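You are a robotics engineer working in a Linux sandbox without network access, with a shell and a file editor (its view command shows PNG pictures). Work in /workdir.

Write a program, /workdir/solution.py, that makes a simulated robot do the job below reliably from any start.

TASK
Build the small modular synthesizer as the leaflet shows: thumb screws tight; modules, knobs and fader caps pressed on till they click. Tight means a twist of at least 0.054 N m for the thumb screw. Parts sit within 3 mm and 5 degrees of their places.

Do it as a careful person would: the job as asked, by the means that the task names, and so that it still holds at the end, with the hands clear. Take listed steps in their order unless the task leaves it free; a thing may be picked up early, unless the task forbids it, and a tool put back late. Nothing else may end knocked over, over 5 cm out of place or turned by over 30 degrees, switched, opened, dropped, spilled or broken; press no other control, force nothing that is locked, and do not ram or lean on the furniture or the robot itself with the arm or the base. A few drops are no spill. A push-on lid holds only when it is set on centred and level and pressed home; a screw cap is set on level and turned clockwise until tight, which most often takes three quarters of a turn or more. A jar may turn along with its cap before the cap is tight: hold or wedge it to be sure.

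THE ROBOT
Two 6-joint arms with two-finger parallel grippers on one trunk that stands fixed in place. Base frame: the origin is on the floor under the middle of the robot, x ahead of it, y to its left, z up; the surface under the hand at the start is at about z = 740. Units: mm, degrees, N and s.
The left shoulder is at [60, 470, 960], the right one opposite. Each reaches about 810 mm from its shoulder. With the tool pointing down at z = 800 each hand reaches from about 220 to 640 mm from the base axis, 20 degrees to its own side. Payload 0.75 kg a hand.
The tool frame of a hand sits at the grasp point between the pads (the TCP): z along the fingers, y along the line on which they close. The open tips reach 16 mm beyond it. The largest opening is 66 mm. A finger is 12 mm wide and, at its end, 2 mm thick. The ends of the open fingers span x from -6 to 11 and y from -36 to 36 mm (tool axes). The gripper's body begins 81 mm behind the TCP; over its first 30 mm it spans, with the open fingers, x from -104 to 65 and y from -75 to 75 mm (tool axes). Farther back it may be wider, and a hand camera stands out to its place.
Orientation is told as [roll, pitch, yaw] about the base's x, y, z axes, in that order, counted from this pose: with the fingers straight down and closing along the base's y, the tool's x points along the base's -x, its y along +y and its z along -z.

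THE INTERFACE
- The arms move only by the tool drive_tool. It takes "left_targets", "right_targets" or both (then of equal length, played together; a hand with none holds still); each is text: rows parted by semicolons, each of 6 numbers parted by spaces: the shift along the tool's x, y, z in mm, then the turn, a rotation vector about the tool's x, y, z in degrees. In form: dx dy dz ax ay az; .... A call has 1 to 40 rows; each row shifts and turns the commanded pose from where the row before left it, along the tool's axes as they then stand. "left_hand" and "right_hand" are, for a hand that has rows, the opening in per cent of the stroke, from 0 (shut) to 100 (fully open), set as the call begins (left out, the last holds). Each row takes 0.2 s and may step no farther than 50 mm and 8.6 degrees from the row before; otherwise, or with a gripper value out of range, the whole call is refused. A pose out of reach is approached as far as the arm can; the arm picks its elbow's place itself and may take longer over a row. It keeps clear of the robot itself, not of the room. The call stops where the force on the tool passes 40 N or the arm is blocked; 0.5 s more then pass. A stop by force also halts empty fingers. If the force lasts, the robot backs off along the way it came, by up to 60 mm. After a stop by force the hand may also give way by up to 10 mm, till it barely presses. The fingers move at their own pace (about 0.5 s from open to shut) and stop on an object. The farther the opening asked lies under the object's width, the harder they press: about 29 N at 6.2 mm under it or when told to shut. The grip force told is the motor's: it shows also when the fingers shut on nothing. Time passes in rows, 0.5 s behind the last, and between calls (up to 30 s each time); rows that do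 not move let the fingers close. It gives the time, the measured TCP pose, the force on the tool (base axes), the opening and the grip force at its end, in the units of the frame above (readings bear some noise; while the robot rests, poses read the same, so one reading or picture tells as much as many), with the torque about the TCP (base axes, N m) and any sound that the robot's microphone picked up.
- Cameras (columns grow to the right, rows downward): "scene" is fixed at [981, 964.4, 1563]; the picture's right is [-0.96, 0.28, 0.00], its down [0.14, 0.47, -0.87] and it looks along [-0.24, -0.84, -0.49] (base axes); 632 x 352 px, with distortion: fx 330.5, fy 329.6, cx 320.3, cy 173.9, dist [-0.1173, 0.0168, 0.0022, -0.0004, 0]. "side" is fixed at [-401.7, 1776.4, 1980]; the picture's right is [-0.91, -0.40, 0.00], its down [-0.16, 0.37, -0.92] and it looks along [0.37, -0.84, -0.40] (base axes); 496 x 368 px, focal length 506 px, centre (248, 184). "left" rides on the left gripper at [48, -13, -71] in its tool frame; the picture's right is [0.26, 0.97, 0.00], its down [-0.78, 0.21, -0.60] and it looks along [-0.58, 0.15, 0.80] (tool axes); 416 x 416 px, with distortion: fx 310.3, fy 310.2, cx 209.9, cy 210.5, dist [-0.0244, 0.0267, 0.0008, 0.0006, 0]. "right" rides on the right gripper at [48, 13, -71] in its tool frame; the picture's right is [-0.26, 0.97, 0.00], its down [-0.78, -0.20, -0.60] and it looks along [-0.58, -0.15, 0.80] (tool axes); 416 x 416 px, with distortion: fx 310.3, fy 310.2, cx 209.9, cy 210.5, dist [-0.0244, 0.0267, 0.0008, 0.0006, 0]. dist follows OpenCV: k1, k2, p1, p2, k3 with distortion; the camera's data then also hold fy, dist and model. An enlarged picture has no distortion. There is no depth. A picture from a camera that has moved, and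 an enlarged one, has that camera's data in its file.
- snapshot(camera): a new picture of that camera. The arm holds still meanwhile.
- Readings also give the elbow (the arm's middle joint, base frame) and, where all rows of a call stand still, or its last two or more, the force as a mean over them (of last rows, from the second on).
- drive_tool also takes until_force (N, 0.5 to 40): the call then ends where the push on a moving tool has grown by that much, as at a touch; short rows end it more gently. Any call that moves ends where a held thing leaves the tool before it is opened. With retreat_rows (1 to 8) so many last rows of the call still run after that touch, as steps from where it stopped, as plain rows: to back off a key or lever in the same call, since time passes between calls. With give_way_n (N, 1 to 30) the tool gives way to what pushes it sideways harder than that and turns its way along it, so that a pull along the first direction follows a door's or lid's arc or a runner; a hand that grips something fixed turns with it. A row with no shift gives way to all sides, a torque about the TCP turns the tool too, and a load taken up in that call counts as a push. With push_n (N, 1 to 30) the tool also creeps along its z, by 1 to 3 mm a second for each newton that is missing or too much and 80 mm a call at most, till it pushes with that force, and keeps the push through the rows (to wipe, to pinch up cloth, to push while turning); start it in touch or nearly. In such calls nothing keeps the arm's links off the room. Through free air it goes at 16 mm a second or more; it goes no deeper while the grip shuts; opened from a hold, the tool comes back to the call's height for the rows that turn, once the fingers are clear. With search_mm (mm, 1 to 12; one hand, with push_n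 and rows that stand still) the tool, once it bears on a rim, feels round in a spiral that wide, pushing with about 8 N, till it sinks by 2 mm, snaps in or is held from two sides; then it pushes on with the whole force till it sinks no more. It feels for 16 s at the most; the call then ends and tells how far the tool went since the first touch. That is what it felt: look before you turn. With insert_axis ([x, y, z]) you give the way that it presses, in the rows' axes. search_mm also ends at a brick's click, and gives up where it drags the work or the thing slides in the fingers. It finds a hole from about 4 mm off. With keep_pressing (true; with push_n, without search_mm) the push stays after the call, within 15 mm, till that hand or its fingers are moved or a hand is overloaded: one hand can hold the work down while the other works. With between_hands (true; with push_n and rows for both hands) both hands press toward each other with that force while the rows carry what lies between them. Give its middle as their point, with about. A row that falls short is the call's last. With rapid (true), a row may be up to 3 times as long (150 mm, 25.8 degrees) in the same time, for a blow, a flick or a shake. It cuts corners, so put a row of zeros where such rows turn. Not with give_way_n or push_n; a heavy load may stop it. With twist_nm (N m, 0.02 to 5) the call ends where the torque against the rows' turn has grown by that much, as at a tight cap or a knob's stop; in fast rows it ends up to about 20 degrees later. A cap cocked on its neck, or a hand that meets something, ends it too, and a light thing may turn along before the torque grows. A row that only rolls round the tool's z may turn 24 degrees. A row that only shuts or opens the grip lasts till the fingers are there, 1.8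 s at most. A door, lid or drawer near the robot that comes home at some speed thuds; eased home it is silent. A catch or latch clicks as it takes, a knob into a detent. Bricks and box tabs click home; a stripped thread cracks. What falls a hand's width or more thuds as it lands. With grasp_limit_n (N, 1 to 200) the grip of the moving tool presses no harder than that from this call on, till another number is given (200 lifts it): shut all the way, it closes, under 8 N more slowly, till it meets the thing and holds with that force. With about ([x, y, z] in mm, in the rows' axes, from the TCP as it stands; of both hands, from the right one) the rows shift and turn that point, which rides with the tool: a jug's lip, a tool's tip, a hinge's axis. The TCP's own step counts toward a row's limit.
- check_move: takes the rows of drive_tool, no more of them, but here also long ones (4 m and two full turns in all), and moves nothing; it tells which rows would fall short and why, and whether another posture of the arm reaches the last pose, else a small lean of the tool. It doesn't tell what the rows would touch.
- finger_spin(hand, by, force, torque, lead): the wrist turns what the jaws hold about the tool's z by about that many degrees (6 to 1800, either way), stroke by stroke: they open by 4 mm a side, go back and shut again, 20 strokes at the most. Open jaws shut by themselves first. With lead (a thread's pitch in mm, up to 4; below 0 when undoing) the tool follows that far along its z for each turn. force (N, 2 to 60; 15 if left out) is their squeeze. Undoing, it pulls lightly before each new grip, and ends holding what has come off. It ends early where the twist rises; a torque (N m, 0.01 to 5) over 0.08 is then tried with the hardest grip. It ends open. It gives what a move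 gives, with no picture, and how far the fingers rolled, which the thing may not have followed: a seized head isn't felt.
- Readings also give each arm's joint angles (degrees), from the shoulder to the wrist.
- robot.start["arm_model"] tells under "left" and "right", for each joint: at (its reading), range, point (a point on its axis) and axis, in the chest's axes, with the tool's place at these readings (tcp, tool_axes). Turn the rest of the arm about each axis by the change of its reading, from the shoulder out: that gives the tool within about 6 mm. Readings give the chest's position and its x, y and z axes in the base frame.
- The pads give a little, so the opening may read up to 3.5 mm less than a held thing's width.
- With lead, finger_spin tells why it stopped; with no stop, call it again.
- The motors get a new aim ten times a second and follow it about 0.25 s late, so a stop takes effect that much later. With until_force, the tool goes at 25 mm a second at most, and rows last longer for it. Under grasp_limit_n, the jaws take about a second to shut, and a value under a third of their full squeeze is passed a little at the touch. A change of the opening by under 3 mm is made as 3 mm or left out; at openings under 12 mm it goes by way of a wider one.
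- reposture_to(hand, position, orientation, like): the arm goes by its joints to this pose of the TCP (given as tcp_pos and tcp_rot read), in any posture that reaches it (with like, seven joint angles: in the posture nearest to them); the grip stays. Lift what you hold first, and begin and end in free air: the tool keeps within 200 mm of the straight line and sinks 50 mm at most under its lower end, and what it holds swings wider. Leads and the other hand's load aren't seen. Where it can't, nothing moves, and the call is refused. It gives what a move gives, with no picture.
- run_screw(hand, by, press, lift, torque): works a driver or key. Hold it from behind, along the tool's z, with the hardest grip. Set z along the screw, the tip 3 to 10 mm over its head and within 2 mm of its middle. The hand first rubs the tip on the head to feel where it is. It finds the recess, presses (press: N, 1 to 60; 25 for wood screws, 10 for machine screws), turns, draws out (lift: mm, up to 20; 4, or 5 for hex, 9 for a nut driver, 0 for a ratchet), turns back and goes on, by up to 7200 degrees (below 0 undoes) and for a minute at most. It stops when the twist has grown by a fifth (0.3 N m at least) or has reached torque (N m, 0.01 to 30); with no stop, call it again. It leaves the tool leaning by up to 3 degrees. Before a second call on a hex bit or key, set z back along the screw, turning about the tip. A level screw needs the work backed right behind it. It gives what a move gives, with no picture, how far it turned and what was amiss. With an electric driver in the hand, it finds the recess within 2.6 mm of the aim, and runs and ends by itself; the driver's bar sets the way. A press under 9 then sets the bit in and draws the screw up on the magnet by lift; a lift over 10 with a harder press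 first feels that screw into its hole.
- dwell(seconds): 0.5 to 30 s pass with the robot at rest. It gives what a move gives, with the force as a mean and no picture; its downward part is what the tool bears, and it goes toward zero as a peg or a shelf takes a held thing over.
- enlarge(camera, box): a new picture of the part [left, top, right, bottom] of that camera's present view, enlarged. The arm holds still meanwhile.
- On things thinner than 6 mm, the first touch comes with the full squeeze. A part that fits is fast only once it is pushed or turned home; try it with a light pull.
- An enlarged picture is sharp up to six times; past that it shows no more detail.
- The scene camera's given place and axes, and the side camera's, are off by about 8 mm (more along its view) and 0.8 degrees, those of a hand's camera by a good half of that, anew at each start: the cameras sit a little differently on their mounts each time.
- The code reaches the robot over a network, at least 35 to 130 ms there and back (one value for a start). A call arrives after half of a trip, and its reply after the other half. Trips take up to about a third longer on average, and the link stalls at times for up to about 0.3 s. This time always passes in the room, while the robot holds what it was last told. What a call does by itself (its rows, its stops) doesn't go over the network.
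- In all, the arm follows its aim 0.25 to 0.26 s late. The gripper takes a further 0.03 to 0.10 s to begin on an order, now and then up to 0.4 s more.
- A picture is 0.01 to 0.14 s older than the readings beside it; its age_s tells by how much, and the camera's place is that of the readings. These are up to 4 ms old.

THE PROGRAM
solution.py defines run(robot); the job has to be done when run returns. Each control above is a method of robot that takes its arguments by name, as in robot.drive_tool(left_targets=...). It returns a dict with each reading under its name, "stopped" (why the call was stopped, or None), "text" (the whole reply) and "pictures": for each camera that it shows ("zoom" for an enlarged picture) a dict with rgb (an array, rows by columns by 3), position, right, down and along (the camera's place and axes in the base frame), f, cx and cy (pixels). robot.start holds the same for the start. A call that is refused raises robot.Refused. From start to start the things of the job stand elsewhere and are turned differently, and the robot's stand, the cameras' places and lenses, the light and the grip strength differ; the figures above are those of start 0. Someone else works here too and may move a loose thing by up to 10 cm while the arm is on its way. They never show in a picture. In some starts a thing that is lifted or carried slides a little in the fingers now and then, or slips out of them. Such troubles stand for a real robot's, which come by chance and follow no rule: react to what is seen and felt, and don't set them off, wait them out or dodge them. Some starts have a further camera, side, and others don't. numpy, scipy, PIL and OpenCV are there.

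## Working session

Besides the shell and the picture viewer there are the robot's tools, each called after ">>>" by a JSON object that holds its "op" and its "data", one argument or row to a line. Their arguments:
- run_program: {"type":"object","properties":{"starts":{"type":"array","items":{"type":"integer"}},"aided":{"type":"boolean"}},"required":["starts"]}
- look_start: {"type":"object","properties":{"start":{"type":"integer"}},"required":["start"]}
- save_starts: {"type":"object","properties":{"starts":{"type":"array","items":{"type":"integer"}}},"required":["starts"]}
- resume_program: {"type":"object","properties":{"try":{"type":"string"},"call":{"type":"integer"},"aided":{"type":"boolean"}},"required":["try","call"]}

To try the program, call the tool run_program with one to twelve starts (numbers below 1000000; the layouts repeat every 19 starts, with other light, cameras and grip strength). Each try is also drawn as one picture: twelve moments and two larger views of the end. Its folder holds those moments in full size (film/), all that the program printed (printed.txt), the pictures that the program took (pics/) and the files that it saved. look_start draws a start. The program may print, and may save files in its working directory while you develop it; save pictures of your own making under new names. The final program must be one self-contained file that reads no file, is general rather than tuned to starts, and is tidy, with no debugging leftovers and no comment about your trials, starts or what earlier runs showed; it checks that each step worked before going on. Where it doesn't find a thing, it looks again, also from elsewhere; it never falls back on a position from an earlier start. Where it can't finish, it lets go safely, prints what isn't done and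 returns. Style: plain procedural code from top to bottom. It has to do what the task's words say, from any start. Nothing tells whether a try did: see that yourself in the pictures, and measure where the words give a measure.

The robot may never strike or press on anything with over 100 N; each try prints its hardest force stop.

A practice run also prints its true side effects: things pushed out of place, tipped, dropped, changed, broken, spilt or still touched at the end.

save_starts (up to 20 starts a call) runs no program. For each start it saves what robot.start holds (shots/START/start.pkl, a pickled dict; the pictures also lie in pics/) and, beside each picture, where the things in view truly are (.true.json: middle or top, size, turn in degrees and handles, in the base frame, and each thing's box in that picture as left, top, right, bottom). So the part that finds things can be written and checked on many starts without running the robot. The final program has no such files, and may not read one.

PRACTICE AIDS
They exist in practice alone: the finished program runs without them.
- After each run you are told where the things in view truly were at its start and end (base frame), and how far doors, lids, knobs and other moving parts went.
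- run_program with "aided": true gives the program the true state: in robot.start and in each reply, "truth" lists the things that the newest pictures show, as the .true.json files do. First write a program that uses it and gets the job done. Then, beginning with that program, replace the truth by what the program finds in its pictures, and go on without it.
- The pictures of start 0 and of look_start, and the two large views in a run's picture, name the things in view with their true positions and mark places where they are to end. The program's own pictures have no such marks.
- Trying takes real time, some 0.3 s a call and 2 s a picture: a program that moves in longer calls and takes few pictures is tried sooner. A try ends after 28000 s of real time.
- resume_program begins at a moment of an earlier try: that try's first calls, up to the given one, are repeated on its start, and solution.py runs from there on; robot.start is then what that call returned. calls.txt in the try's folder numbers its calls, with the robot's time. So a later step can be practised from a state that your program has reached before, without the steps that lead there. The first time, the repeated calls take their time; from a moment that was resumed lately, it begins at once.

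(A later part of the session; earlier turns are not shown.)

```bash
cd /workdir && cat src/70_plan.py src/20_parts.py; cat dev/harvest.py; tail -n 5 /tmp/hv_*.txt; ls dev/lost | wc -l
```

```text
# ---------------------------------------------------------------- planning grasps

def grasps_of(family):
    """The ways to pinch a thing: the tool's poses in the thing's axes, the widths held and what each way costs."""
    along_x, along_y, along_z, leans, rows = about(2, 90), UPRIGHT, about(0, (90, -90)), range(-180, 180, 10), []
    pinches = {  # the closing line, the width, the place of the fingertips, their depth beyond it, the leans, the cost
        'module': [(about(2, yaw), 10.4, (0, 53, 9), 3, range(-50, 51, 10), 0) for yaw in (0, 180)],
        'cheek': [(along_x, 16, (0, y, z), 0, leans, abs(y) / 40) for y in range(-60, 61, 20) for z in (15, 9, -9)]
        + [(line, 46, (0, y, 0), 2, leans, abs(y) / 20) for line in along_z for y in range(-30, 31, 15)],
        'screw': [(along_y, 14, (0, 0, 0), depth, (0, *range(-175, 180, 10)), cost) for depth, cost in ((4, 0), (2, 0.3))]
        + [(along_y, 3, (0, 0, -14.5), 3.5, (-120, -110, -100, 100, 110, 120), 1.5)]
        + [(line, 24, (0, 0, -6), 3.5, (0,), 3) for line in along_z],
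        'knob': [(along_y, 18, (0, 0, 0), depth, leans, cost) for depth, cost in ((3, 0), (1.5, 0.3))]
        + [(line, 16, (0, 0, 0), 3, (0,), 1) for line in along_z],
        'cap': [(line, width, (0, 0, 0), depth, leans, cost) for line, width in zip((along_x, along_y, *along_z), (12, 18, 16, 16))
                for depth, cost in ((2.5, 0), (0.5, 0.2), (-1.5, 0.5))],
    }
    for line, width, place, depth, angles, cost in pinches[family]:
        rows += [(pose(line @ about(1, lean) @ POINTING_DOWN, place) @ pose(at=depth * Z - TIP), width, cost) for lean in angles]
    return Record(**dict(zip(('poses', 'widths', 'costs'), map(np.array, zip(*rows)))))


def twins(family):
    """The turns about its own axis that leave a thing as it was."""
    return pose(about(2, np.arange(0, 360, {'screw': 15, 'knob': 15, 'cap': 180, 'cheek': 180}.get(family, 360))))


def way_out(T):
    """The direction, as nearly up as the fingers allow, in which the tool comes and goes."""
    return unit(Z - T[2, 1] * T[:3, 1])


def surroundings(but=()):
    """The shapes and poses of the things on the table and of the robot's body."""
    things = known_things([world.left.tool, world.right.tool, *but])
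    return [(thing.shape, placed(thing)) for thing in things] + [(ROBOT_BODY, pose())]


def best_opening(arm, scene, T, width):
    """The clearance of the hand on its way to a grasp, and the opening that gives it."""
    way = shifted(T, np.array([[0], [7], [20], [45]]) * way_out(T))
    return max((min(room(arm, scene, way, width + extra).min(), 4), width + extra) for extra in (4, 7, 13))


def ill_luck(arm, tools):
    """How often, beyond the first time, the step at hand has gone wrong with the tool near each of some poses."""
    weights = [[100, 100, 100, 1], [100, 100, 100, 1], [100, 100, 100, 0.5]]
    return np.maximum(sum(norm((tools - T)[..., :3, :] * weights, axis=(-2, -1)) < 40 for T in arm.failures) - 1, 0)


def reach_costs(tools, lean_cost):
    """What poses of the tool cost each arm. Leaning and strained postures cost more, and those that keep failing."""
    lean = angle_between(tools[..., :3, 2], -Z)
    cost = np.where(lean > 75, np.inf, lean_cost * (lean / 45) ** 2)
    return np.array([cost + 1.5 * strain(angles_for(arm, tools)) + 0.5 * strain(angles_for(arm, shifted(tools, 40 * Z)))
                     + 3 * ill_luck(arm, tools) for arm in world.arms])


def station(thing, T, grasps, lean_cost=1.0, rolls=(0,), cost=0):
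    """A pose of a thing, with what each grasp costs each arm there. Collisions are only looked for later."""
    rolled = pose(at=TIP) @ pose(about(0, rolls)) @ pose(at=-TIP)
    tools = ((T @ twins(thing.family))[:, None, None] @ grasps.poses @ rolled[:, None]).reshape(-1, len(grasps.poses), 4, 4)
    cost = cost + (tools[..., 2, 1] / 0.35) ** 2 + grasps.costs / 2 + np.resize(np.abs(rolls) / 8, len(tools))[:, None]
    cost[apply(tools, HAND_BODY['corners'].reshape(-1, 3))[..., 2].min(-1) < TABLE_TOP] = np.inf
    return Record(pose=T, tools=tools, costs=cost + reach_costs(tools, lean_cost), openings={}, scene=None)


def free_spots(scene, size):
    """Places on the table to set a thing down: a roomy one for each arm, and one between them that may be narrow."""
    spots = np.insert(grid(np.arange(250, 540, 15), np.arange(-420, 421, 15)).reshape(-1, 2), 2, TABLE_TOP + 5, 1)
    gaps = np.minimum(clearance(scene, spots, size + 80), spots[:, 0] - world.edge + 20)
    reach = np.array([np.maximum(abs(norm(spots[:, :2] - arm.shoulder[:2, 3], axis=1) - 430) - 80, 0) for arm in world.arms])
    left, right = 0.4 * reach + 600 * (reach > 100)
    return [spots[np.argmax(gaps - far - 500 * (gaps < need + 12))] - 5 * Z
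            for far, need in ((left, size), (right, size), (0.8 * reach.max(0), min(size, 25)))]


def free_rack_holes():
    boards = [placed(thing) for thing in known_things() if thing.family == 'board']
    others = scenery([(thing.shape, placed(thing)) for thing in known_things() if thing.family != 'board'])
    return [hole for T in boards for hole in apply(T, RACK_HOLES) if clearance(others, hole + 8 * Z) > 10]


def way_stations(thing, grasps):
    """The poses in which a thing can be left to be grasped anew."""
    rests = {'cheek': [(UPRIGHT, 23, 0), (ON_SIDE, 8, 0), (ON_END, 70, 1), (ON_END.T, 70, 1)], 'module': [(about(0, 8), 22.2, 2)],
             'screw': [(ON_SIDE, 7, 0)]}.get(thing.family, [(R, height, 0) for R, height, _ in RESTS[thing.family][1:]])
    scene, outside = scenery(surroundings([thing, world.table])), skin(thing.shape['corners'], 15)
    poses = [(pose(about(2, yaw) @ R, spot + height * Z), cost) for spot in free_spots(scene, extent(thing)) for R, height, cost in rests
             for yaw in range(0, 360 // len(twins(thing.family)) if abs(R[2, 2]) > 0.9 else 360, 30)]
    stations = [station(thing, T, grasps, cost=cost) for T, cost in poses
                if clearance(scene, apply(T, outside)).min() > 10 and apply(T, outside)[:, 0].min() > world.edge]
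    for hole in free_rack_holes() if thing.family == 'screw' else ():
        stations.append(station(thing, pose(at=hole + 8.5 * Z), grasps, cost=0.5))
        stations[-1].costs += 1.5 * (stations[-1].tools[..., 2, 0] < -0.5)  # from the hand's low side the camera judges a hole badly
    return stations


def plan(thing, goal):
    """The first carry of the cheapest series, three at most, that brings a thing to its goal; or None."""
    grasps, around = grasps_of(thing.family), surroundings([thing])
    stations = [station(thing, placed(thing), grasps, rolls=(0,) if thing.family in ('screw', 'knob') else (0, -8, 8, -16, 16, -24, 24)),
                station(thing, goal, grasps, 6.0), *way_stations(thing, grasps)]
    costs = np.array([one.costs.min(1).ravel() for one in stations])
    for _ in range(4000):
        to_go = [costs[1]]  # for each arm and grasp, with the thing in hand and 0, 1 or 2 stops ahead
        for _ in range(2):
            to_go.append(np.min(costs[2:] + np.min(costs[2:] + to_go[-1], 1, keepdims=True) + 2, 0, initial=np.inf))
        stops = np.argmin([np.min(costs[0] + ahead) for ahead in to_go])
        if np.min(costs[0] + to_go[stops]) == np.inf:
            break
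        steps, at = [], 0
        for left in range(stops, -1, -1):
            hold = np.argmin(costs[at] + to_go[left])
            then = 2 + np.argmin(costs[2:, hold] + np.min(costs[2:] + to_go[left - 1], 1)) if left else 1
            steps, at = steps + [(at, hold), (then, hold)], then
        ends = []
        for at, hold in steps:
            one, (side, grasp) = stations[at], divmod(hold, len(grasps.poses))
            key = side, one.costs[side, :, grasp].argmin(), grasp
            if key in one.openings:
                ends.append(Record(arm=world.arms[side], tool=one.tools[key[1:]], opening=one.openings[key], target=one.pose,
                                   grasp=grasps.poses[grasp], width=grasps.widths[grasp]))
                continue
            one.scene = one.scene or scenery(around + [(thing.shape, one.pose)])
            gap, one.openings[key] = best_opening(world.arms[side], one.scene, one.tools[key[1:]], grasps.widths[grasp])
            one.costs[key] += np.inf if gap < 0.4 else 0.5 * max(3 - gap, 0) ** 2 + 3 * max(1.8 - gap, 0)
            costs[at] = one.costs.min(1).ravel()
        if len(ends) == len(steps):
            log_plan(thing, ends, np.min(costs[0] + to_go[stops]), sum(len(one.openings) for one in stations))  # dev
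            return Record(**{**vars(ends[0]), 'target': ends[1].tool @ inv(ends[1].grasp), 'release': ends[1].opening, 'final': stops == 0})
    return None


# ---------------------------------------------------------------- the things

TABLE_TOP, NEAREST = 740.0, 195.0  # nearer than that, the robot's own body is in the way
RAIL_TOP, PANEL, SHAFT_TOP, SCREW_Y = 44.0, 2.4, 15.0, -57.0
MODULES = {  # width, place along the case, places of the shafts; in the leaflet's order
    'red': (60, -98, (20, -14)), 'blue': (46, -44, (20, -14)), 'yellow': (50, 5, (20,)),
    'green': (46, 54, (22, -14)), 'white': (50, 103, (4,)),
}
RACK_HOLES = [(-5, y, 21) for y in (-72, -36, 0, 36, 72)]
SIGNS = (-1, 1)


def spot(paint, x, y, radius, z, blur=0.15):
    return rod(paint, x, y, radius, (z, z + 0.02), blur)


def case_solids():
    solids = [box('black', (-149, 149), (-70, 70), (0, 8), 0.5), box('pcb', (-125, 125), (-7, 43), (8, 22), 0.4)]
    for s in SIGNS:
        solids += [box('rail', (-132.3, 132.3), (50 * s, 70 * s), (RAIL_TOP - 0.02, RAIL_TOP)),
                   box('mirror', (-132.3, 132.3), (50 * s, 70 * s), (32, RAIL_TOP - 0.02), None),
                   box('black', (-132.3, 132.3), (50 * s, 70 * s), (8, 32), None),
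                   box('black', (128 * s, 132.3 * s), (-50, 50), (8, RAIL_TOP - 0.1), None)]
        solids += [rod('beech', 141 * s, 45 * t, 2.9, (8, 24.6), 0.4) for t in SIGNS]
    for _, x, _ in MODULES.values():
        solids += [spot('hole', x, SCREW_Y, 1.8, RAIL_TOP), box('white', span(x, 31.2), span(20.1, 17.2), (22, 30.2), 0.25),
                   box('mirror', span(x, 24), span(20.1, 10), (30.2, 30.22), 0.25)]
    return solids


def board_solids():
    solids = [box('board', (-144.7, 144.7), (-99.7, 99.7), (0, 9), 0.4), box('walnut', (-17, 7), (-95, 95), (9, 21))]
    solids += [spot('hole', x, y, 2, z) for x, y, z in RACK_HOLES]
    return solids + [box('beech', (x + 9 * s, x + 15 * s), (35 * t, 55 * t), (9, 18.8), 0.4)
                     for x in (58, 118) for s in SIGNS for t in SIGNS]


def holder_solids():
    return [box('holder', (-164.5, 164.5), (-69.6, 69.6), (0, 7.5), 0.7)] + [
        box('holder', (-164.5, 164.5), (52 * s, 66 * s), (7.5, 33.6), 0.5) for s in SIGNS]


def module_solids(colour):
    width, _, shafts = MODULES[colour]
    solids = [box(colour, span(0, width + 0.3), (-64, 64), (-PANEL, 0)), spot('hole', 0, SCREW_Y, 2.4, 0, 0.4),
              box('black', (-13.4, 13.4), (47.8, 58.2), (0, 17.4), 0.5),
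              box('black', span(0, width - 8), (-46, 46), (-14, -PANEL), None),
              box('black', (-11.5, 11.5), (15.5, 24.5), (-24, -14), None)]
    for s in SIGNS:
        solids += [spot('rail', 13 * s, -38, 4, 2.3, 0.25), spot('hole', 13 * s, -38, 1.45, 2.32, 0.25)]
    if colour == 'white':  # its black lettering
        solids.append(box('paper', (-17, 17), (37, 47.8), (0, 0.02), None))
    return solids + [rod('steel', 0, y, 2.4, (2, SHAFT_TOP), 0.8) for y in shafts]


def knob_solids(colour):
    return [rod('black', 0, 0, 8.7, (-8, 7.4), 0.4), rod(colour, 0, 0, 7.9, (7.6, 8.05)), spot('hole', 0, 0, 3, -8.02, None)]


def finger_solids(s):
    return [wedge('finger', ((-20.5, 18.6), (5.25 * s, 25.2 * s), -36), ((-1.8, 8.2), (0.1 * s, 2.2 * s), 16.3), 0.1),
            wedge('finger', ((-30, 27), (8 * s, 42 * s), -81), ((-20.5, 18.6), (5.25 * s, 25.2 * s), -36), None),
            box('finger', (0, 27), (7 * s, 40 * s), (-81, -43), None)]


SHAPES = {
    'table': shape([box('table', (-1000, 2000), (-1500, 1500), (-40, 0), None)]),
    'case': shape(case_solids()), 'board': shape(board_solids()), 'holder': shape(holder_solids()),
    'leaflet': shape([wedge('paper', ((-210, 210), (-96, 96), 0), ((-210, 210), (37, 41), 265), None)]),
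    'cheek': shape([box('walnut', (-7.85, 7.85), (-69.6, 69.6), (-22.9, 22.8), 0.35)]
                   + [spot('hole', 0, 45 * s, 3.3, -22.92, 0.4) for s in SIGNS]),
    'screw': shape([rod('steel', 0, 0, 6.8, (-5.5, 5), 0.35), rod('steel', 0, 0, 4, (-8.5, -5.5), 0.35),
                    rod('steel', 0, 0, 1.6, (-18, -8.5), 0.35), spot('rail', 0, 0, 6.2, 5.48, 0.4)]),
    'cap': shape([box('green', (-6, 6), (-9, 9), (-8, 5.8), 0.35), box('green', (-5.5, 5.5), (-8.5, 8.5), (5.8, 7.8), 0.5),
                  box('white', (-0.9, 0.9), (-8.4, 8.4), (7.8, 8), 0.2), box('hole', (-3, 3), (-3, 3), (-8.02, -8), 0.3)]),
    **{colour + ' module': shape(module_solids(colour)) for colour in MODULES},
    **{colour + ' knob': shape(knob_solids(colour)) for colour in MODULES if colour != 'green'},
    **{f'{s} finger': shape(finger_solids(s)) for s in SIGNS},
}

"""harvest.py RUN...: replays the steps of the large parts and saves each look for a lost one, with the truth"""
import os,sys,pickle,re
os.environ['DEVLOG']='/dev/null'; os.environ['OMP_NUM_THREADS']='1'
NAME=sys.argv[1]; RUN='/workdir/runs/'+NAME; os.makedirs('/tmp/rp',exist_ok=True); os.chdir('/tmp/rp')
exec(open(RUN+'/solution.py').read())
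text=open(RUN+'/log.txt',errors='ignore').read(); START,CALLS=load_calls(RUN)
key=list(START['left_tcp_pos']); 
class Stop(BaseException): pass
class Replay:
    Refused=KeyError
    def __init__(s,i): s.start,s.i=START,i
    def __getattr__(s,name):
        def call(**kw):
            if s.i>=len(CALLS): raise Stop
            n,k,r=CALLS[s.i]; s.i+=1
            if n!=name: print('diverged',s.i); raise Stop
            for t in r.get('truth') or (): DEV.seen.append((s.i,t))
            return {**r,'pictures':{c:decoded(p) for c,p in r['pictures'].items()}}
        return call
DEV.save=False; checkpoint=lambda tag:0; DEV.seen=[]
drops=[float(l.split()[0]) for l in text.split('\n') if ' DROP ' in l]
def pick_up(thing,carry):
    done=_pick_up(thing,carry); i=world.robot.i
    if done:
        for j in range(i,i+4):
            if j+1<len(CALLS) and CALLS[j][0]=='drive_tool' and any(abs((CALLS[j-1][2].get('time') or DEV.t)-d)<0.06 for d in drops) and CALLS[j][1].get(carry.arm.name+'_hand',0)>0:
                for _ in range(j-i+2):
                    take_readings(world.robot.drive_tool())
                carry.arm.aim=carry.arm.links.angles
                raise Mishap('dropped')
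    return done
_look,_examine=look,examine
def look(*a,**k):
    v=_look(*a,**k); DEV.views.append(v); return v
def examine(arm,thing,T,plainly=False):
    before,DEV.views=DEV.views,[]; i=world.robot.i
    ok=_examine(arm,thing,T,plainly)
    if thing.family in ('cheek','module'):
        DEV.count+=1; robot,world.robot=world.robot,None; was=thing.known; thing.known=False
        truth=[t for j,t in DEV.seen if j>i and NAMES.get(t['name'])==thing.name]
        slim=lambda v: Record(**{**{k:x for k,x in vars(v).items() if k not in ('edges','found')},'rgb':v.rgb.astype(np.float16)})
        pickle.dump(dict(world=world,thing=thing,T=T,views=[slim(v) for v in DEV.views],wide=[slim(v) for v in before[-1:]],ok=ok,pose=placed(thing),truth=truth),open('/workdir/dev/lost/%s_%04d.pkl'%(NAME[-3:],i),'wb'))
        world.robot=robot; thing.known=was; DEV.fails=0 if ok else DEV.fails+1; DEV.views=[]
        print(NAME,i,thing.name,ok,placed(thing)[:3,3].round(),[(t['centre'],t['tilt']) for t in truth[-1:]],flush=True)
        if DEV.fails>5: raise Stop
    return ok
for k in range(7):
    tag='s%d'%k if k else 'survey'; m=re.search(r'CHECKPOINT %s call (\d+)'%tag,text)
    if not m: break
    part=text[m.end():].split('CHECKPOINT')[0]
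    if 'slipped' not in part and 'dropped' not in part: continue
    w,DEV.n=pickle.load(open(RUN+'/cp_%s.pkl'%tag,'rb')); vars(world).update(vars(w)); world.robot=Replay(int(m[1])); DEV.count=DEV.fails=0; DEV.views=[]
    try: assemble(leaflet_steps()[k:k+1])
    except Stop: pass
==> /tmp/hv_165.txt <==
048_start165 367 cheek False [279.  -1. 773.] [([280.0, 0.0, 763.0], 0)]
048_start165 373 cheek False [279.  -1. 773.] [([280.0, 0.0, 763.0], 0)]
048_start165 385 cheek False [279.  -1. 773.] [([280.0, 0.0, 763.0], 0)]
048_start165 422 cheek False [279.  -1. 773.] [([280.0, 0.0, 763.0], 0)]
048_start165 432 cheek False [279.  -1. 773.] [([280.0, 0.0, 763.0], 0)]

==> /tmp/hv_171.txt <==
048_start171 284 cheek False [405. -87. 839.] [([414.0, -59.0, 790.0], 90)]
048_start171 290 cheek False [405. -87. 839.] [([414.0, -59.0, 790.0], 90)]
048_start171 298 cheek False [405. -87. 839.] [([414.0, -59.0, 790.0], 90)]
048_start171 308 cheek False [405. -87. 839.] [([414.0, -59.0, 790.0], 90)]
048_start171 335 cheek False [405. -87. 839.] [([414.0, -59.0, 790.0], 90)]

==> /tmp/hv_172.txt <==
048_start172 886 white module False [486. 168. 803.] [([553.0, 140.0, 757.0], 164)]
048_start172 900 white module False [486. 168. 803.] [([553.0, 140.0, 757.0], 164)]
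Mishap: no white module is found
048_start172 937 white module False [486. 168. 803.] [([553.0, 140.0, 757.0], 164)]
048_start172 950 white module False [486. 168. 803.] [([553.0, 140.0, 757.0], 164)]

==> /tmp/hv_177.txt <==
048_start177 1572 green module False [319. 182. 773.] [([351.0, 184.0, 811.0], 31)]
048_start177 1580 green module False [319. 182. 773.] [([351.0, 184.0, 811.0], 31)]
Mishap: no green module is found
048_start177 1600 green module False [319. 182. 773.] [([351.0, 184.0, 811.0], 31)]
048_start177 1607 green module False [319. 182. 773.] [([351.0, 184.0, 811.0], 31)]

==> /tmp/hv_178.txt <==
048_start178 531 red module True [342. 326. 776.] [([339.0, 328.0, 773.0], 0)]
Mishap: dropped
048_start178 596 blue module True [470. 339. 776.] [([466.0, 342.0, 773.0], 0)]
Mishap: dropped
048_start178 619 blue module True [471. 339. 776.] [([468.0, 342.0, 773.0], 0)]

==> /tmp/hv_188.txt <==
64
```

```bash
cd /workdir && cat src/40_vision.py; cat dev/off.py dev/stress.py
```

```text
# ---------------------------------------------------------------- fitting the model to a picture

def view_of(arm, picture):
    """A picture without distortion, with what is needed to relate it to the model."""
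    K = np.array([[picture['f'], 0, picture['cx'] - 0.5], [0, picture.get('fy', picture['f']), picture['cy'] - 0.5], [0, 0, 1]])
    rgb = np.ascontiguousarray(picture['rgb'])
    size = rgb.shape[1::-1]
    if 'dist' in picture:
        maps = cv2.initUndistortRectifyMap(K, np.array(picture['dist'], float), None, K, size, cv2.CV_32FC1)
        rgb = cv2.remap(rgb, *maps, cv2.INTER_CUBIC, borderMode=cv2.BORDER_REPLICATE)
    return Record(frame=arm.camera, camera=placed(arm.camera), focal=np.diag(K)[:2], middle=K[:2, 2], size=np.array(size),
                  rgb=cv2.GaussianBlur(rgb.astype(np.float32), (0, 0), 0.7),
                  fingers={finger.slot.start: inv(placed(arm.camera)) @ placed(finger) for one in world.arms for finger in one.fingers})


def frozen(view):
    """The view with its camera's place taken as settled, so that it stays of use after the arm has moved."""
    return Record(**{**vars(view), 'frame': None})


def scene_of(things, view):
    """The things' solids, with the fingers where they were when the view was taken."""
    fingers = {slot: view.camera @ T for slot, T in view.fingers.items()}
    return scenery([(thing.shape, fingers.get(thing.slot.start, placed(thing))) for thing in things])


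def project(view, points):
    local = (points - view.camera[:3, 3]) @ view.camera[:3, :3]
    return local[..., :2] / np.maximum(local[..., 2:], 1e-3) * view.focal + view.middle


def rays_of(view, pixels):
    return unit((pixels - view.middle) / view.focal @ view.camera[:3, :2].T + view.camera[:3, 2])


def in_picture(view, pixels, border=3):
    return np.all((pixels > border) & (pixels < view.size - 1 - border), -1)


def colours_at(image, pixels):
    """The image's values at a two-dimensional array of pixels."""
    return cv2.remap(image, pixels.astype(np.float32), None, cv2.INTER_LINEAR, borderMode=cv2.BORDER_REPLICATE)


def shaded(paint, facing):
    light = np.where(paint == PAINTS.index('finger'), 0.8, 0.58 + 0.42 * np.clip(facing[:, 2], -0.3, 1))
    return PAINT_RGB[paint] * light[:, None]


def mirrors_table(scene, first, facing, rays):
    """Which rays meet the head of a screw on the bare table and are thrown down onto the wood."""
    shiny = np.isin(scene['paint'], [PAINTS.index('steel'), PAINTS.index('rail')])
    low_head = shiny & (scene['radius'] > 3) & (scene['centre'][:, 2] < TABLE_TOP + 12)
    return (first >= 0) & low_head[first] & (rays[..., 2] < 2 * np.sum(rays * facing, -1) * facing[..., 2])


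def grid(xs, ys):
    return np.stack(np.meshgrid(xs, ys), -1)


def rendered(view, scene, pixels):
    """The distance, solid and normal that a scene has at each pixel."""
    rays = rays_of(view, pixels.reshape(-1, 2))
    parts = [cast(scene, view.camera[:3, 3], rays[k:k + 4000]) for k in range(0, len(rays), 4000)]
    return [np.concatenate(part).reshape(pixels.shape[:-1] + part[0].shape[1:]) for part in zip(*parts)]


def likeness(view):
    """For each paint and pixel, from 0 to 1, how well the paint explains the colour under the picture's light."""
    scene, seen = scene_of(known_things(), view), np.log(view.rgb + 12)
    pixels = grid(np.arange(4, view.size[0], 8), np.arange(4, view.size[1], 8))
    _, first, facing = rendered(view, scene, pixels)
    paint = scene['paint'][first]
    lit = (first >= 0) & (facing[..., 2] > 0.8) & (PAINT_RGB[paint].max(-1) > 85)
    tints, tint = (colours_at(seen, pixels) - np.log(PAINT_RGB[paint] + 12))[lit], np.zeros(3)
    for width in (0.2, 0.15, 0.1, 0.07, 0.07):
        gaps = tints - tint
        weights = np.exp(-np.sum((gaps - 0.7 * gaps.mean(1, keepdims=True)) ** 2, 1) / (2 * width ** 2))
        tint += weights @ gaps / (weights.sum() + 0.01)
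    view.tint = tint  # dev
    maps, grain = [], 0.035 + 2 / np.exp(seen.mean(-1))
    for name, rgb in PAINT.items():
        expected = np.minimum(np.log(np.add(rgb, 12)) + tint, np.log(267))
        gaps = seen - expected.astype(np.float32)
        light = gaps.mean(-1)
        hue = expected - expected.mean() - tint + tint.mean()
        along = (gaps - light[..., None]) @ unit(hue)
        across = np.sum((gaps - light[..., None]) ** 2, -1) - along ** 2
        low, high = SHADES.get(name, (-0.6, 0.2))
        misfit = across / grain ** 2 + (along / (grain + 0.25 * norm(hue))) ** 2 + ((light - np.clip(light, low, high)) / 0.15) ** 2
        maps.append(1 / (1 + misfit / 2))
    return np.array(maps, np.float32)


def looked_up(maps, paint, pixels, outside=0.0):
    """The mean of the paints' maps over a set of pixels, for each set in a stack."""
    column, row = np.moveaxis(np.rint(pixels).astype(int), -1, 0)
    inside = (column >= 0) & (column < maps.shape[2]) & (row >= 0) & (row < maps.shape[1])
    return np.mean(np.where(inside, maps[paint, row * inside, column * inside], outside), -1)


def picture_shift(view):
    """The turn and shift that lay the model's picture on the real one, as a function of pixels."""
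    things, maps = known_things(), likeness(view)
    scene, pixels = scene_of(things, view), grid(np.arange(0, view.size[0], 7), np.arange(0, view.size[1], 7))
    _, first, _ = rendered(view, scene, pixels)
    fingers = cv2.resize(np.uint8(scene['paint'][first] == PAINTS.index('finger')), tuple(view.size)) > 0
    maps[:, fingers] = 0.6
    scene = scene_of(known_things([view.frame.parent]), view)
    paint = scene['paint'][np.maximum(rendered(view, scene, pixels)[1], 0)]
    telling = cv2.dilate(np.uint8(paint != PAINTS.index('table')), np.ones((7, 7))) > 0
    best = np.zeros(3)

    def moved(points, moves):
        return (points - view.middle) @ about(2, moves[..., 2] / 5)[..., :2, :2] + view.middle + moves[..., None, :2]

    for stride in (9, 3, 1) if telling.any() else ():
        moves = best + stride * np.array(list(itertools.product(range(-6, 7), range(-6, 7), range(-4, 5))))
        best = moves[np.argmax(looked_up(maps, paint[telling], moved(pixels[telling], moves), 0.6) - 1e-4 * norm(moves, axis=1))]
    return lambda points: moved(points, best) - points


def visible_edges(view, things, fitted):
    """The marks of the fitted things that should show in the view, with the colours on their two sides."""
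    scene, eye, rows = scene_of(things, view), view.camera[:3, 3], []
    for owner, thing in enumerate(things):
        T, marks = placed(thing), thing.shape['marks'][:None if thing in fitted else 0]
        rows.append(np.c_[apply(T, marks[:, :3]), marks[:, 3:6] @ T[:3, :3].T, marks[:, 6:], np.full(len(marks), owner)])
    rows = np.concatenate(rows)
    across = np.cross(rows[:, 3:6], unit(rows[:, :3] - eye))
    rows[:, :3] += unit(across) * rows[:, 6:7]
    rows = rows[(norm(across, axis=1) > 0.2) & in_picture(view, project(view, rows[:, :3]))]
    point, direction, solid, owner = rows[:, :3], rows[:, 3:6], rows[:, 7].astype(int), rows[:, 9].astype(int)
    across, pixel = unit(np.cross(direction, point - eye)), project(view, point)
    rays = unit(np.r_[point - 0.1 * across, point + 0.1 * across] - eye)
    depth, first, facing = cast(scene, eye, rays)
    colours = shaded(scene['paint'][first], facing)
    colours[mirrors_table(scene, first, facing, rays)] = PAINT['table']
    first, depth, colours = first.reshape(2, -1), depth.reshape(2, -1), colours.reshape(2, -1, 3)
    own = (scene['owner'][first] == owner) & (scene['index'][first] == solid)
    shows = (own.any(0) & (first.min(0) >= 0) & (depth.min(0) > norm(point - eye, axis=1) - 1.5)
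             & (norm(np.log(colours[1] / colours[0]), axis=1) > 0.3))
    normal = unit(project(view, point + 0.1 * direction) - pixel)[:, ::-1] * [-1, 1]
    scale = 10 * np.sum((project(view, point + 0.1 * across) - pixel) * normal, 1)
    edges = dict(point=point, across=across, pixel=pixel, normal=normal * np.sign(scale)[:, None], scale=abs(scale),
                 behind=colours[0], beyond=colours[1], owner=owner, solid=solid, blur=rows[:, 8])
    return Record(**{name: values[shows] for name, values in edges.items()})


def find_edges(view, edges, reach):
    """For each mark, the offsets and strengths of up to three like edges within its reach, in pixels."""
    steps = np.arange(-int(reach.max()) - 2, int(reach.max()) + 3)
    pixels = edges.pixel[:, None] + steps[:, None] * edges.normal[:, None]
    along = edges.normal[:, None, ::-1] * [-1.5, 1.5]
    profile = sum(colours_at(view.rgb, pixels + k * along) for k in (-1, 0, 1)) / 3
    change = np.log(edges.beyond / edges.behind)
    change = unit(change - 0.75 * change.mean(1, keepdims=True)) / unit(edges.behind + edges.beyond)
    slope = np.einsum('nsc,nc->ns', profile[:, 2:] - profile[:, :-2], change) / 2
    light = cv2.blur(norm(profile, axis=2), (9, 1), borderType=cv2.BORDER_REPLICATE)[:, 2:-2] + 25
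    before, here, after = slope[:, :-2], slope[:, 1:-1], slope[:, 2:]
    strength = np.where((here > before) & (here >= after) & (abs(steps[2:-2]) <= reach[:, None]), here / light, 0)
    strength[strength < np.maximum(0.03, 0.35 * strength.max(1, keepdims=True))] = 0
    offset = steps[2:-2] + 0.5 * (before - after) / np.minimum(before - 2 * here + after, -1e-6) * (strength > 0)
    best = np.argsort(-strength, 1)[:, :3]
    return np.take_along_axis(offset, best, 1), np.take_along_axis(strength, best, 1)


def fit(view, fitted, widest=40, shift=None, things=None):
    """Updates all unknowns from the edges of the fitted things, and notes how many of each one's were found."""
    saved, things = belief(), things or known_things()
    values, vectors = np.linalg.eigh(world.doubt)
    root = vectors[:, values > 1e-7] * np.sqrt(values[values > 1e-7])
    guess, edges = np.zeros(root.shape[1]), None
    for thing in fitted:
        thing.support = None
    for share in (3, 3, 3, 1.3, 0.5, 0) if shift else (3, 1.3, 0.5, 0):
        view.camera = placed(view.frame) if view.frame else view.camera
        edges = visible_edges(view, things, fitted)
        if len(edges.owner) < 6:
            return restore(saved)
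        motion = np.c_[edges.across, np.cross(edges.point, edges.across)] * edges.scale[:, None]
        effect, camera = np.zeros((len(motion), len(guess))), twists(view.frame)
        for owner in np.unique(edges.owner):
            effect[edges.owner == owner] = motion[edges.owner == owner] @ ((twists(things[owner]) - camera) @ root)
        if shift:
            offset = np.sum(shift(edges.pixel) * edges.normal, 1)
            guess, shift = np.linalg.solve(100 * np.eye(len(guess)) + effect.T @ effect, effect.T @ offset), None
            restore(saved, root @ guess)
            continue
        noise = np.hypot(0.4, edges.blur * edges.scale)
        reach = np.clip(np.minimum(share * norm(effect, axis=1), share * widest / 3), 1.5 + 3 * noise, None)
        offset, strength = find_edges(view, edges, reach)
        offset += (effect @ guess)[:, None]
        _, solid, marks = np.unique(1000 * edges.owner + edges.solid, return_inverse=True, return_counts=True)
        for narrowing in 0.6 * 0.65 ** np.arange(7):
            width = np.hypot(2 * noise, narrowing * reach)
            misses = offset - (effect @ guess)[:, None]
            best = np.arange(len(width)), np.argmax(np.sqrt(strength) / (1 + (misses / width[:, None]) ** 2) ** 2, 1)
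            weight = (strength[best] > 0) * (2 / width / (1 + (misses[best] / width) ** 2)) ** 2 / (1 + marks[solid] / 20)
            information = np.eye(len(guess)) + (effect.T * weight) @ effect
            guess = np.linalg.solve(information, effect.T @ (weight * offset[best]))
        restore(saved, root @ guess)
    world.doubt = root @ np.linalg.solve(information, root.T)
    view.camera = placed(view.frame) if view.frame else view.camera
    found = (strength[best] > 0) & (abs(misses[best]) < 0.3 + 2 * noise)
    plainness = np.minimum(norm(np.log(edges.beyond / edges.behind), axis=1), 1)
    for owner in np.unique(edges.owner):
        things[owner].marks = plainness[edges.owner == owner].sum()
        if things[owner].marks > 10:
            things[owner].support = np.average(found, weights=plainness * (edges.owner == owner))
    view.edges, view.found = edges, found  # dev
    return None


def landmarks():
    return [thing for thing in known_things() if thing.family != 'finger']


def poorly_seen(things, limit=0.5):
    return [thing for thing in things if thing.support is not None and thing.support < limit]


def observe(view):
    """Fits all known things. One that doesn't match may have been nudged; if not, it is left out and noted as missed."""
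    saved, things = belief(), landmarks()
    fit(view, things)
    doubted, missing = poorly_seen(things), []
    for _ in range(2 if doubted else 0):
        restore(saved)
        for thing in doubted:
            if thing not in missing:
                loosen(thing, (2, 0.3, 2, 1, 6, 1) if is_held(thing) else np.minimum(leeway(thing, 3), (3, 3, 0.3, 0.5, 0.5, 3)))
        fit(view, [thing for thing in things if thing not in missing])
        missing = poorly_seen(doubted, 0.6)
        if not missing:
            break
    for thing in things:
        if thing.support is not None:
            thing.missed = thing.support < 0.38


def refit(view, thing):
    """Tries whether a thing fits far better some mm away on its ground, or slid or swung between the fingers that hold it."""
    saved, T, marks, held = belief(), thing.pose, thing.marks, is_held(thing)
    doubt = (1.5, 0.3, 1.5, 1, 6, 1) if held else leeway(thing, 1.5) * [1, 1, 0.2, 0.2, 0.2, 1]
    starts = [shifted(T, a * X + b * (Z if held else Y)) for a, b in itertools.product(range(-10, 11, 5), repeat=2)]
    starts += [pose(about(1, swing), PADS) @ shifted(T, -PADS) for swing in (-50, -35, -20, 20, 35, 50) if held]
    fits = [(max(thing.support + 0.2, 0.6), False, saved)]
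    for start in starts:
        restore(saved)
        put(thing, placed(thing.parent) @ start, doubt, thing.parent)
        fit(view, [thing])
        fits.append(((thing.support or 0) * min(thing.marks / (0.8 * marks), 1) - norm((thing.pose - T)[:3, 3]) / 200, True, belief()))
    _, better, best = max(fits, key=lambda one: one[0])
    restore(best)
    thing.missed &= not better
    log('REFIT', thing.name, better, round(_, 2), step_between(T, thing.pose))  # dev


import os,glob,sys
os.environ.setdefault('DEVLOG','/dev/stdout'); os.environ['OMP_NUM_THREADS']='1'
_src=''.join(open(f).read() for f in sorted(glob.glob('/workdir/src/*.py')))+open('/workdir/dev/devlib.py').read()
open('/tmp/all.py','w').write(_src); exec(compile(_src,'/tmp/all.py','exec'))
PLAIN = [[315.4, 159.2, 1068.8], [343.7, 77.5, 997.0], [288.1, 2.4, 1037.2]]
_pick_up = pick_up
def pick_up(thing, carry):
    done = _pick_up(thing, carry)
    if done and DEV.rng is not None and DEV.rng.random() < (0.4 if extent(thing) > 30 else 0.17):
        arm = carry.arm
        if DEV.rng.random() < 0.3:
            T = shifted(carry.target @ inv(thing.pose), 45 * Z); q = angles_for(arm, T); share = DEV.rng.uniform(0.1, 0.7)
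            travel(arm, tool_at(arm, raised(arm, arm.links.angles + share * (q - arm.links.angles), SAFE_HEIGHT - 20)))
        log('DROP', where(thing))
        set_grip(arm, arm.width + 8); set_grip(arm, 0)
        raise Mishap('dropped')
    return done
_run = run
def run(robot):
    import traceback
    key = list(robot.start['left_tcp_pos'])
    DEV.rng = None if any(norm(np.subtract(key, one)) < 0.5 for one in PLAIN) else np.random.default_rng(int(abs(key[0] * 1000 + key[1] * 10)))
    try: _run(Recorder(robot))
    except Exception: log('CRASH', traceback.format_exc()); raise
```

```bash
cd /workdir && cat src/10_geometry.py src/30_frames.py | cut -c1-150
```

```text
# ---------------------------------------------------------------- poses

DEG = np.pi / 180
X, Y, Z = np.eye(3)
inv = np.linalg.inv
norm = np.linalg.norm


def unit(v):
    return v / np.maximum(norm(v, axis=-1, keepdims=True), 1e-9)


def turn(vector):
    """The rotation matrix of a rotation vector in degrees."""
    return cv2.Rodrigues(np.asarray(vector, float) * DEG)[0]


def turn_of(R):
    """The rotation vector, in degrees, of a rotation or a pose (or of a stack of them)."""
    return Rotation.from_matrix(R[..., :3, :3]).as_rotvec(degrees=True)


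def angle_between(a, b):
    return np.arccos(np.clip(np.sum(unit(a) * unit(b), -1), -1, 1)) / DEG


def pose(R=np.eye(3), at=(0, 0, 0)):
    T = np.zeros(np.broadcast_shapes(np.shape(R)[:-2], np.shape(at)[:-1]) + (4, 4))
    T[..., :3, :3], T[..., :3, 3], T[..., 3, 3] = R, at, 1
    return T


def shifted(T, by):
    return pose(at=by) @ T


def nudged(T, step):
    """T shifted by step[:3] and turned about its own origin by step[3:]."""
    return pose(turn(step[3:]) @ T[:3, :3], T[:3, 3] + step[:3])


def step_between(A, B):
    """The step that nudges pose A to pose B."""
    return np.r_[B[:3, 3] - A[:3, 3], turn_of(B[:3, :3] @ A[:3, :3].T)]


def apply(T, points):
    """Points (or one point) carried by a pose, or by each pose of a stack."""
    points = np.asarray(points, float)
    if points.ndim == 1:
        return T[..., :3, :3] @ points + T[..., :3, 3]
    return points @ np.swapaxes(T[..., :3, :3], -1, -2) + T[..., None, :3, 3]


def about(axis, degrees):
    """Rotations about coordinate axis 0, 1 or 2, for one angle or an array of angles."""
    a = np.asarray(degrees, float) * DEG
    i, j = (axis + 1) % 3, (axis + 2) % 3
    R = np.zeros(a.shape + (3, 3))
    R[..., axis, axis] = 1
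    R[..., i, i] = R[..., j, j] = np.cos(a)
    R[..., j, i], R[..., i, j] = np.sin(a), -np.sin(a)
    return R


def heading(v):
    return np.arctan2(v[..., 1], v[..., 0]) / DEG


# ---------------------------------------------------------------- solids

PAINT = {
    'table': (160, 136, 100), 'board': (86, 93, 100), 'walnut': (89, 69, 59), 'beech': (150, 130, 98),
    'black': (45, 47, 49), 'hole': (25, 25, 25), 'rail': (178, 184, 187), 'steel': (150, 150, 146),
    'pcb': (52, 80, 63), 'holder': (92, 98, 104), 'finger': (44, 43, 42), 'mirror': (62, 63, 56),
    'red': (148, 67, 62), 'blue': (72, 96, 138), 'yellow': (184, 162, 70), 'green': (64, 108, 74),
    'white': (182, 183, 174), 'paper': (150, 150, 145),
}
SHADES = {  # how much darker or lighter than that a paint may look, as a logarithm
    'black': (-1.2, 0.3), 'hole': (-1.2, 0.5), 'finger': (-0.8, 1.0), 'mirror': (-0.8, 0.6), 'steel': (-1, 0.4),
    'white': (-0.35, 0.2), 'walnut': (-0.9, 0.15), 'holder': (-0.9, 0.2), 'pcb': (-1, 0.2),
}
PAINTS = list(PAINT)
PAINT_RGB = np.array(list(PAINT.values()), float)
BLOCK_FACES = [(0, 1, 3, 2), (4, 6, 7, 5), (0, 4, 5, 1), (2, 3, 7, 6), (0, 2, 6, 4), (1, 5, 7, 3)]
BLOCK_EDGES = [(a, a | bit) for a in range(8) for bit in (1, 2, 4) if not a & bit]


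def box(paint, xs, ys, zs, blur=0.15):
    """A block. blur tells, in mm, how well a picture's edges follow its own; None: not at all."""
    corners = np.array(list(itertools.product(sorted(xs), sorted(ys), sorted(zs))), float)
    return {'paint': paint, 'corners': corners, 'radius': 0, 'blur': blur}


def rod(paint, x, y, radius, zs, blur=0.15):
    return {**box(paint, span(x, 2 * radius), span(y, 2 * radius), zs, blur), 'radius': radius}


def wedge(paint, low, high, blur=0.15):
    """A block that tapers between two sections, each (xs, ys, z)."""
    corners = [(sorted(xs)[i], sorted(ys)[j], z) for i in (0, 1) for j in (0, 1) for xs, ys, z in (low, high)]
    return {'paint': paint, 'corners': np.array(corners, float), 'radius': 0, 'blur': blur}


def span(middle, size):
    return middle - size / 2, middle + size / 2


def edge_marks(solid):
    """Rows of point, direction and radius along a solid's edges; a radius marks a rod's outline."""
    corners, radius, marks = solid['corners'], solid['radius'], []

    def along(a, b, offset=0):
        count = int(np.clip(1.6 * norm(b - a) ** 0.55, 0, 40)) if norm(b - a) > 2.5 else 0
        marks.extend([*(a + (b - a) * (i + 1) / (count + 1)), *unit(b - a), offset] for i in range(count))

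    if radius:
        low, high = corners[::2].mean(0), corners[1::2].mean(0)
        for end in (low, high) if high[2] - low[2] > 0.5 else (high,):
            for R in about(2, np.linspace(0, 360, 2 * int(4 + radius), endpoint=False)):
                marks.append([*(end + radius * R[:, 0]), *R[:, 1], 0])
        along(low, high, radius)
        along(low, high, -radius)
    else:
        flat = corners[1, 2] - corners[0, 2] < 0.5
        for a, b in BLOCK_EDGES:
            if a % 2 or not flat:
                along(corners[a], corners[b])
    return marks


def shape(solids):
    """Solids gathered in arrays: their faces as planes and their edges as marks."""
    corners = np.array([s['corners'] for s in solids])
    quads = corners[:, BLOCK_FACES]
    normals = unit(np.cross(quads[:, :, 2] - quads[:, :, 0], quads[:, :, 3] - quads[:, :, 1]))
    centre = corners.mean(1)
    marks = [m + [i, s['blur']] for i, s in enumerate(solids) if s['blur'] for m in edge_marks(s)]
    return {'solids': solids, 'corners': corners, 'normals': normals, 'offsets': np.sum(normals * quads.mean(2), -1),
            'centre': centre, 'extent': norm(corners - centre[:, None], axis=-1).max(1),
            'radius': np.array([s['radius'] for s in solids], float),
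            'paint': np.array([PAINTS.index(s['paint']) for s in solids]),
            'marks': np.array(marks, float).reshape(-1, 9)}


def joined(form, other, at):
    return shape(form['solids'] + [{**solid, 'corners': solid['corners'] + at} for solid in other['solids']])


def scenery(placed):
    """The solids of (shape, pose) pairs, all in one frame."""
    pieces = []
    for owner, (form, T) in enumerate(placed):
        normals, count = form['normals'] @ T[:3, :3].T, len(form['paint'])
        pieces.append({'normals': normals, 'offsets': form['offsets'] + normals @ T[:3, 3],
                       'centre': apply(T, form['centre']), 'axis': np.tile(T[:3, 2], (count, 1)),
                       'owner': np.full(count, owner), 'index': np.arange(count),
                       'extent': form['extent'], 'radius': form['radius'], 'paint': form['paint']})
    return {key: np.concatenate([piece[key] for piece in pieces]) for key in pieces[0]}


def cast(scene, eye, rays):
    """For unit rays from eye: the distance to the first solid, that solid (or -1) and its normal."""
    towards = scene['centre'] - eye
    ahead = rays @ towards.T
    ray, solid = np.nonzero(np.sum(towards ** 2, 1) - np.maximum(ahead, 0) ** 2 < scene['extent'] ** 2)
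    normals = scene['normals'][solid]
    slope = np.einsum('nij,nj->ni', normals, rays[ray]) + 1e-12
    reach = (scene['offsets'] - scene['normals'] @ eye)[solid] / slope
    entries = np.where(slope < 0, reach, -1e9)
    face, rows = entries.argmax(1), np.arange(len(ray))
    enter, leave, normal = entries[rows, face], np.where(slope > 0, reach, 1e9).min(1), normals[rows, face]
    k = np.flatnonzero((scene['radius'][solid] > 0) & (enter < leave))
    axis, start, way = scene['axis'][solid[k]], -towards[solid[k]], rays[ray[k]]
    start, way = (v - axis * np.sum(v * axis, 1, keepdims=True) for v in (start, way))
    a, b = np.sum(way ** 2, 1) + 1e-12, np.sum(way * start, 1)
    inside = b * b - a * (np.sum(start ** 2, 1) - scene['radius'][solid[k]] ** 2)
    root = np.sqrt(np.maximum(inside, 0))
    near = (-b - root) / a
    normal[k] = np.where((near > enter[k])[:, None], unit(start + way * near[:, None]), normal[k])
    enter[k] = np.maximum(enter[k], near)
    leave[k] = np.where(inside > 0, np.minimum(leave[k], (root - b) / a), -1e9)
    hits = np.flatnonzero((enter < leave) & (enter > 0))
    hits = hits[np.argsort(-enter[hits])]
    depth, first, facing = np.full(len(rays), 1e5), np.full(len(rays), -1), np.tile(Z, (len(rays), 1))
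    depth[ray[hits]], first[ray[hits]], facing[ray[hits]] = enter[hits], solid[hits], normal[hits]
    return depth, first, facing


def clearance(scene, points, limit=30.0):
    """About how far each point is from the nearest solid, up to limit."""
    flat = points.reshape(-1, 3)
    point, solid = np.nonzero(cdist(flat, scene['centre']) < scene['extent'] + limit)
    beyond = np.einsum('nij,nj->ni', scene['normals'][solid], flat[point]) - scene['offsets'][solid]
    k = np.flatnonzero(scene['radius'][solid] > 0)
    radial = norm(np.cross(flat[point[k]] - scene['centre'][solid[k]], scene['axis'][solid[k]]), axis=1)
    beyond[k, 0], beyond[k, 1:4] = radial - scene['radius'][solid[k]], -1e3
    gaps = np.full(len(flat), float(limit))
    np.minimum.at(gaps, point, norm(np.maximum(beyond, 0), axis=1) + np.minimum(beyond.max(1), 0))
    return gaps.reshape(points.shape[:-1])


# ---------------------------------------------------------------- what is known, and how well
# Each thing and each link of an arm is a frame: a pose in its parent's axes with six unknowns.
# world.doubt is the covariance of all these unknowns.

world = Record(robot=None, frames=[], things=[], arms=[], doubt=None, clicks=0)


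def new_frame(name, parent, T, doubt, **more):
    count = 6 * len(world.frames)
    frame = Record(name=name, slot=slice(count, count + 6), parent=parent, pose=T, offsets=None, **more)
    world.frames.append(frame)
    world.doubt = np.pad(world.doubt, (0, 6))
    loosen(frame, doubt)
    return frame


def new_thing(kind):
    thing = new_frame(kind, None, pose(), 0, family=kind.split()[-1], shape=SHAPES[kind], known=False,
                      support=None, missed=False, seat=None, turns=0, presses=0)
    world.things.append(thing)
    return thing


def loosen(frame, doubt):
    """Adds to the doubt of a frame's shift and turn. A held thing turns about the fingers' pads."""
    spread = np.eye(6)
    if any(frame is arm.holds for arm in world.arms):
        spread[:3, 3:] = np.cross(np.eye(3), frame.pose[:3, 3] - PADS).T * DEG
    world.doubt[frame.slot, frame.slot] += spread * np.square(doubt) @ spread.T


def placed(frame):
    """The frame's pose in the base frame."""
    return pose() if frame is None else placed(frame.parent) @ frame.pose


def put(thing, T, doubt, parent=None):
    """Takes the thing to be at T (base frame) and to move with parent from now on."""
    thing.parent, thing.pose, thing.known = parent, inv(placed(parent)) @ T, True
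    world.doubt[thing.slot] = world.doubt[:, thing.slot] = 0
    loosen(thing, doubt)


def rides_on(frame, carrier):
    return frame is not None and (frame is carrier or rides_on(frame.parent, carrier))


def is_held(thing):
    return any(thing.parent is arm.tool for arm in world.arms)


def named(kind):
    return [thing for thing in world.things if thing.name == kind]


def known_things(but=()):
    return [thing for thing in world.things if thing.known and not any(rides_on(thing, other) for other in but)]


def twists(frame):
    """How the frame moves with each unknown: the shift at the base's origin and the turn in radians."""
    out = np.zeros((6, len(world.doubt)))
    while frame is not None:
        above = placed(frame.parent)
        R = above[:3, :3]
        if frame.offsets is None:
            out[:, frame.slot] = np.block([[R, np.cross(apply(above, frame.pose[:3, 3]), R.T).T * DEG], [0 * R, R * DEG]])
        else:
            _, points, axes = linkage(frame.angles + frame.offsets)
            out[:, frame.slot] = np.c_[np.cross(apply(above, points), axes @ R.T), axes @ R.T].T * DEG
        frame = frame.parent
    return out


def belief():
    return [(frame.parent, frame.pose, frame.offsets) for frame in world.frames], world.doubt.copy()


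def restore(saved, step=None):
    """Goes back to a saved belief, and from there by a step in all unknowns."""
    world.doubt = saved[1].copy()
    for frame, state in zip(world.frames, saved[0]):
        frame.parent, frame.pose, frame.offsets = state
        if step is not None and frame.offsets is None:
            frame.pose = nudged(frame.pose, step[frame.slot])
        elif step is not None:
            frame.offsets = frame.offsets + step[frame.slot]
            frame.pose = linkage(frame.angles + frame.offsets)[0]


# ---------------------------------------------------------------- the arms' linkage

UPPER_ARM, FOREARM, HAND = np.array([59.55, 0, 300]), 300.0, 199.7
FLANGE = np.array([[0, 0, 1.0], [0, 1, 0], [-1, 0, 0]])
POINTING_DOWN = np.diag([-1.0, 1, -1])


def linkage(q):
    """The tool's pose seen from the shoulder, and a point and the direction of each joint's axis."""
    q = np.moveaxis(np.asarray(q, float), -1, 0)
    waist = about(2, q[0])
    elbow = waist @ about(1, q[1]) @ UPPER_ARM
    forearm = waist @ about(1, q[1] + q[2] - 90) @ about(0, q[3])
    wrist = elbow + FOREARM * forearm[..., 0]
    hand = forearm @ about(1, q[4]) @ about(0, q[5])
    return (pose(hand @ FLANGE, wrist + HAND * hand[..., 0]),
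            np.array([0 * elbow, 0 * elbow, elbow, wrist, wrist, wrist]),
            np.array([waist[..., 2], waist[..., 1], waist[..., 1], forearm[..., 0], forearm[..., 1], hand[..., 0]]))


def jacobian(q, point=(0, 0, 0)):
    """The shift of a point of the tool and the tool's turn for one degree of each joint."""
    T, points, axes = linkage(q)
    return np.c_[np.cross(axes, apply(T, point) - points) * DEG, axes].T


def joint_angles(T):
    """The inverse of linkage; the elbow's angle is nan where T is out of reach."""
    wrist = T[..., :3, 3] - HAND * T[..., :3, 2]
    far, upper, crank = norm(wrist, axis=-1), norm(UPPER_ARM), heading(UPPER_ARM[::-2])
    at_shoulder, at_elbow = (np.arccos(np.clip(c, -1, 1)) / DEG for c in (
        (upper ** 2 + far ** 2 - FOREARM ** 2) / (2 * upper * far), (far ** 2 - upper ** 2 - FOREARM ** 2) / (2 * upper * FOREARM)))
    q = [heading(wrist), angle_between(wrist, Z) - at_shoulder - crank, at_elbow + crank]
    M = np.swapaxes(about(2, q[0]) @ about(1, q[1] + q[2] - 90), -1, -2) @ T[..., :3, :3] @ FLANGE.T
    return np.stack([q[0], q[1], np.where(at_elbow > 0, q[2], np.nan), np.arctan2(M[..., 1, 0], -M[..., 2, 0]) / DEG,
                     np.arccos(np.clip(M[..., 0, 0], -1, 1)) / DEG, np.arctan2(M[..., 0, 1], M[..., 0, 2]) / DEG], -1)


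def angles_for(arm, T):
    """What the joints read when the tool truly is at T."""
    return joint_angles(inv(arm.base.pose) @ T) - arm.links.offsets


def tool_at(arm, q):
    return arm.base.pose @ linkage(q + arm.links.offsets)[0]
```

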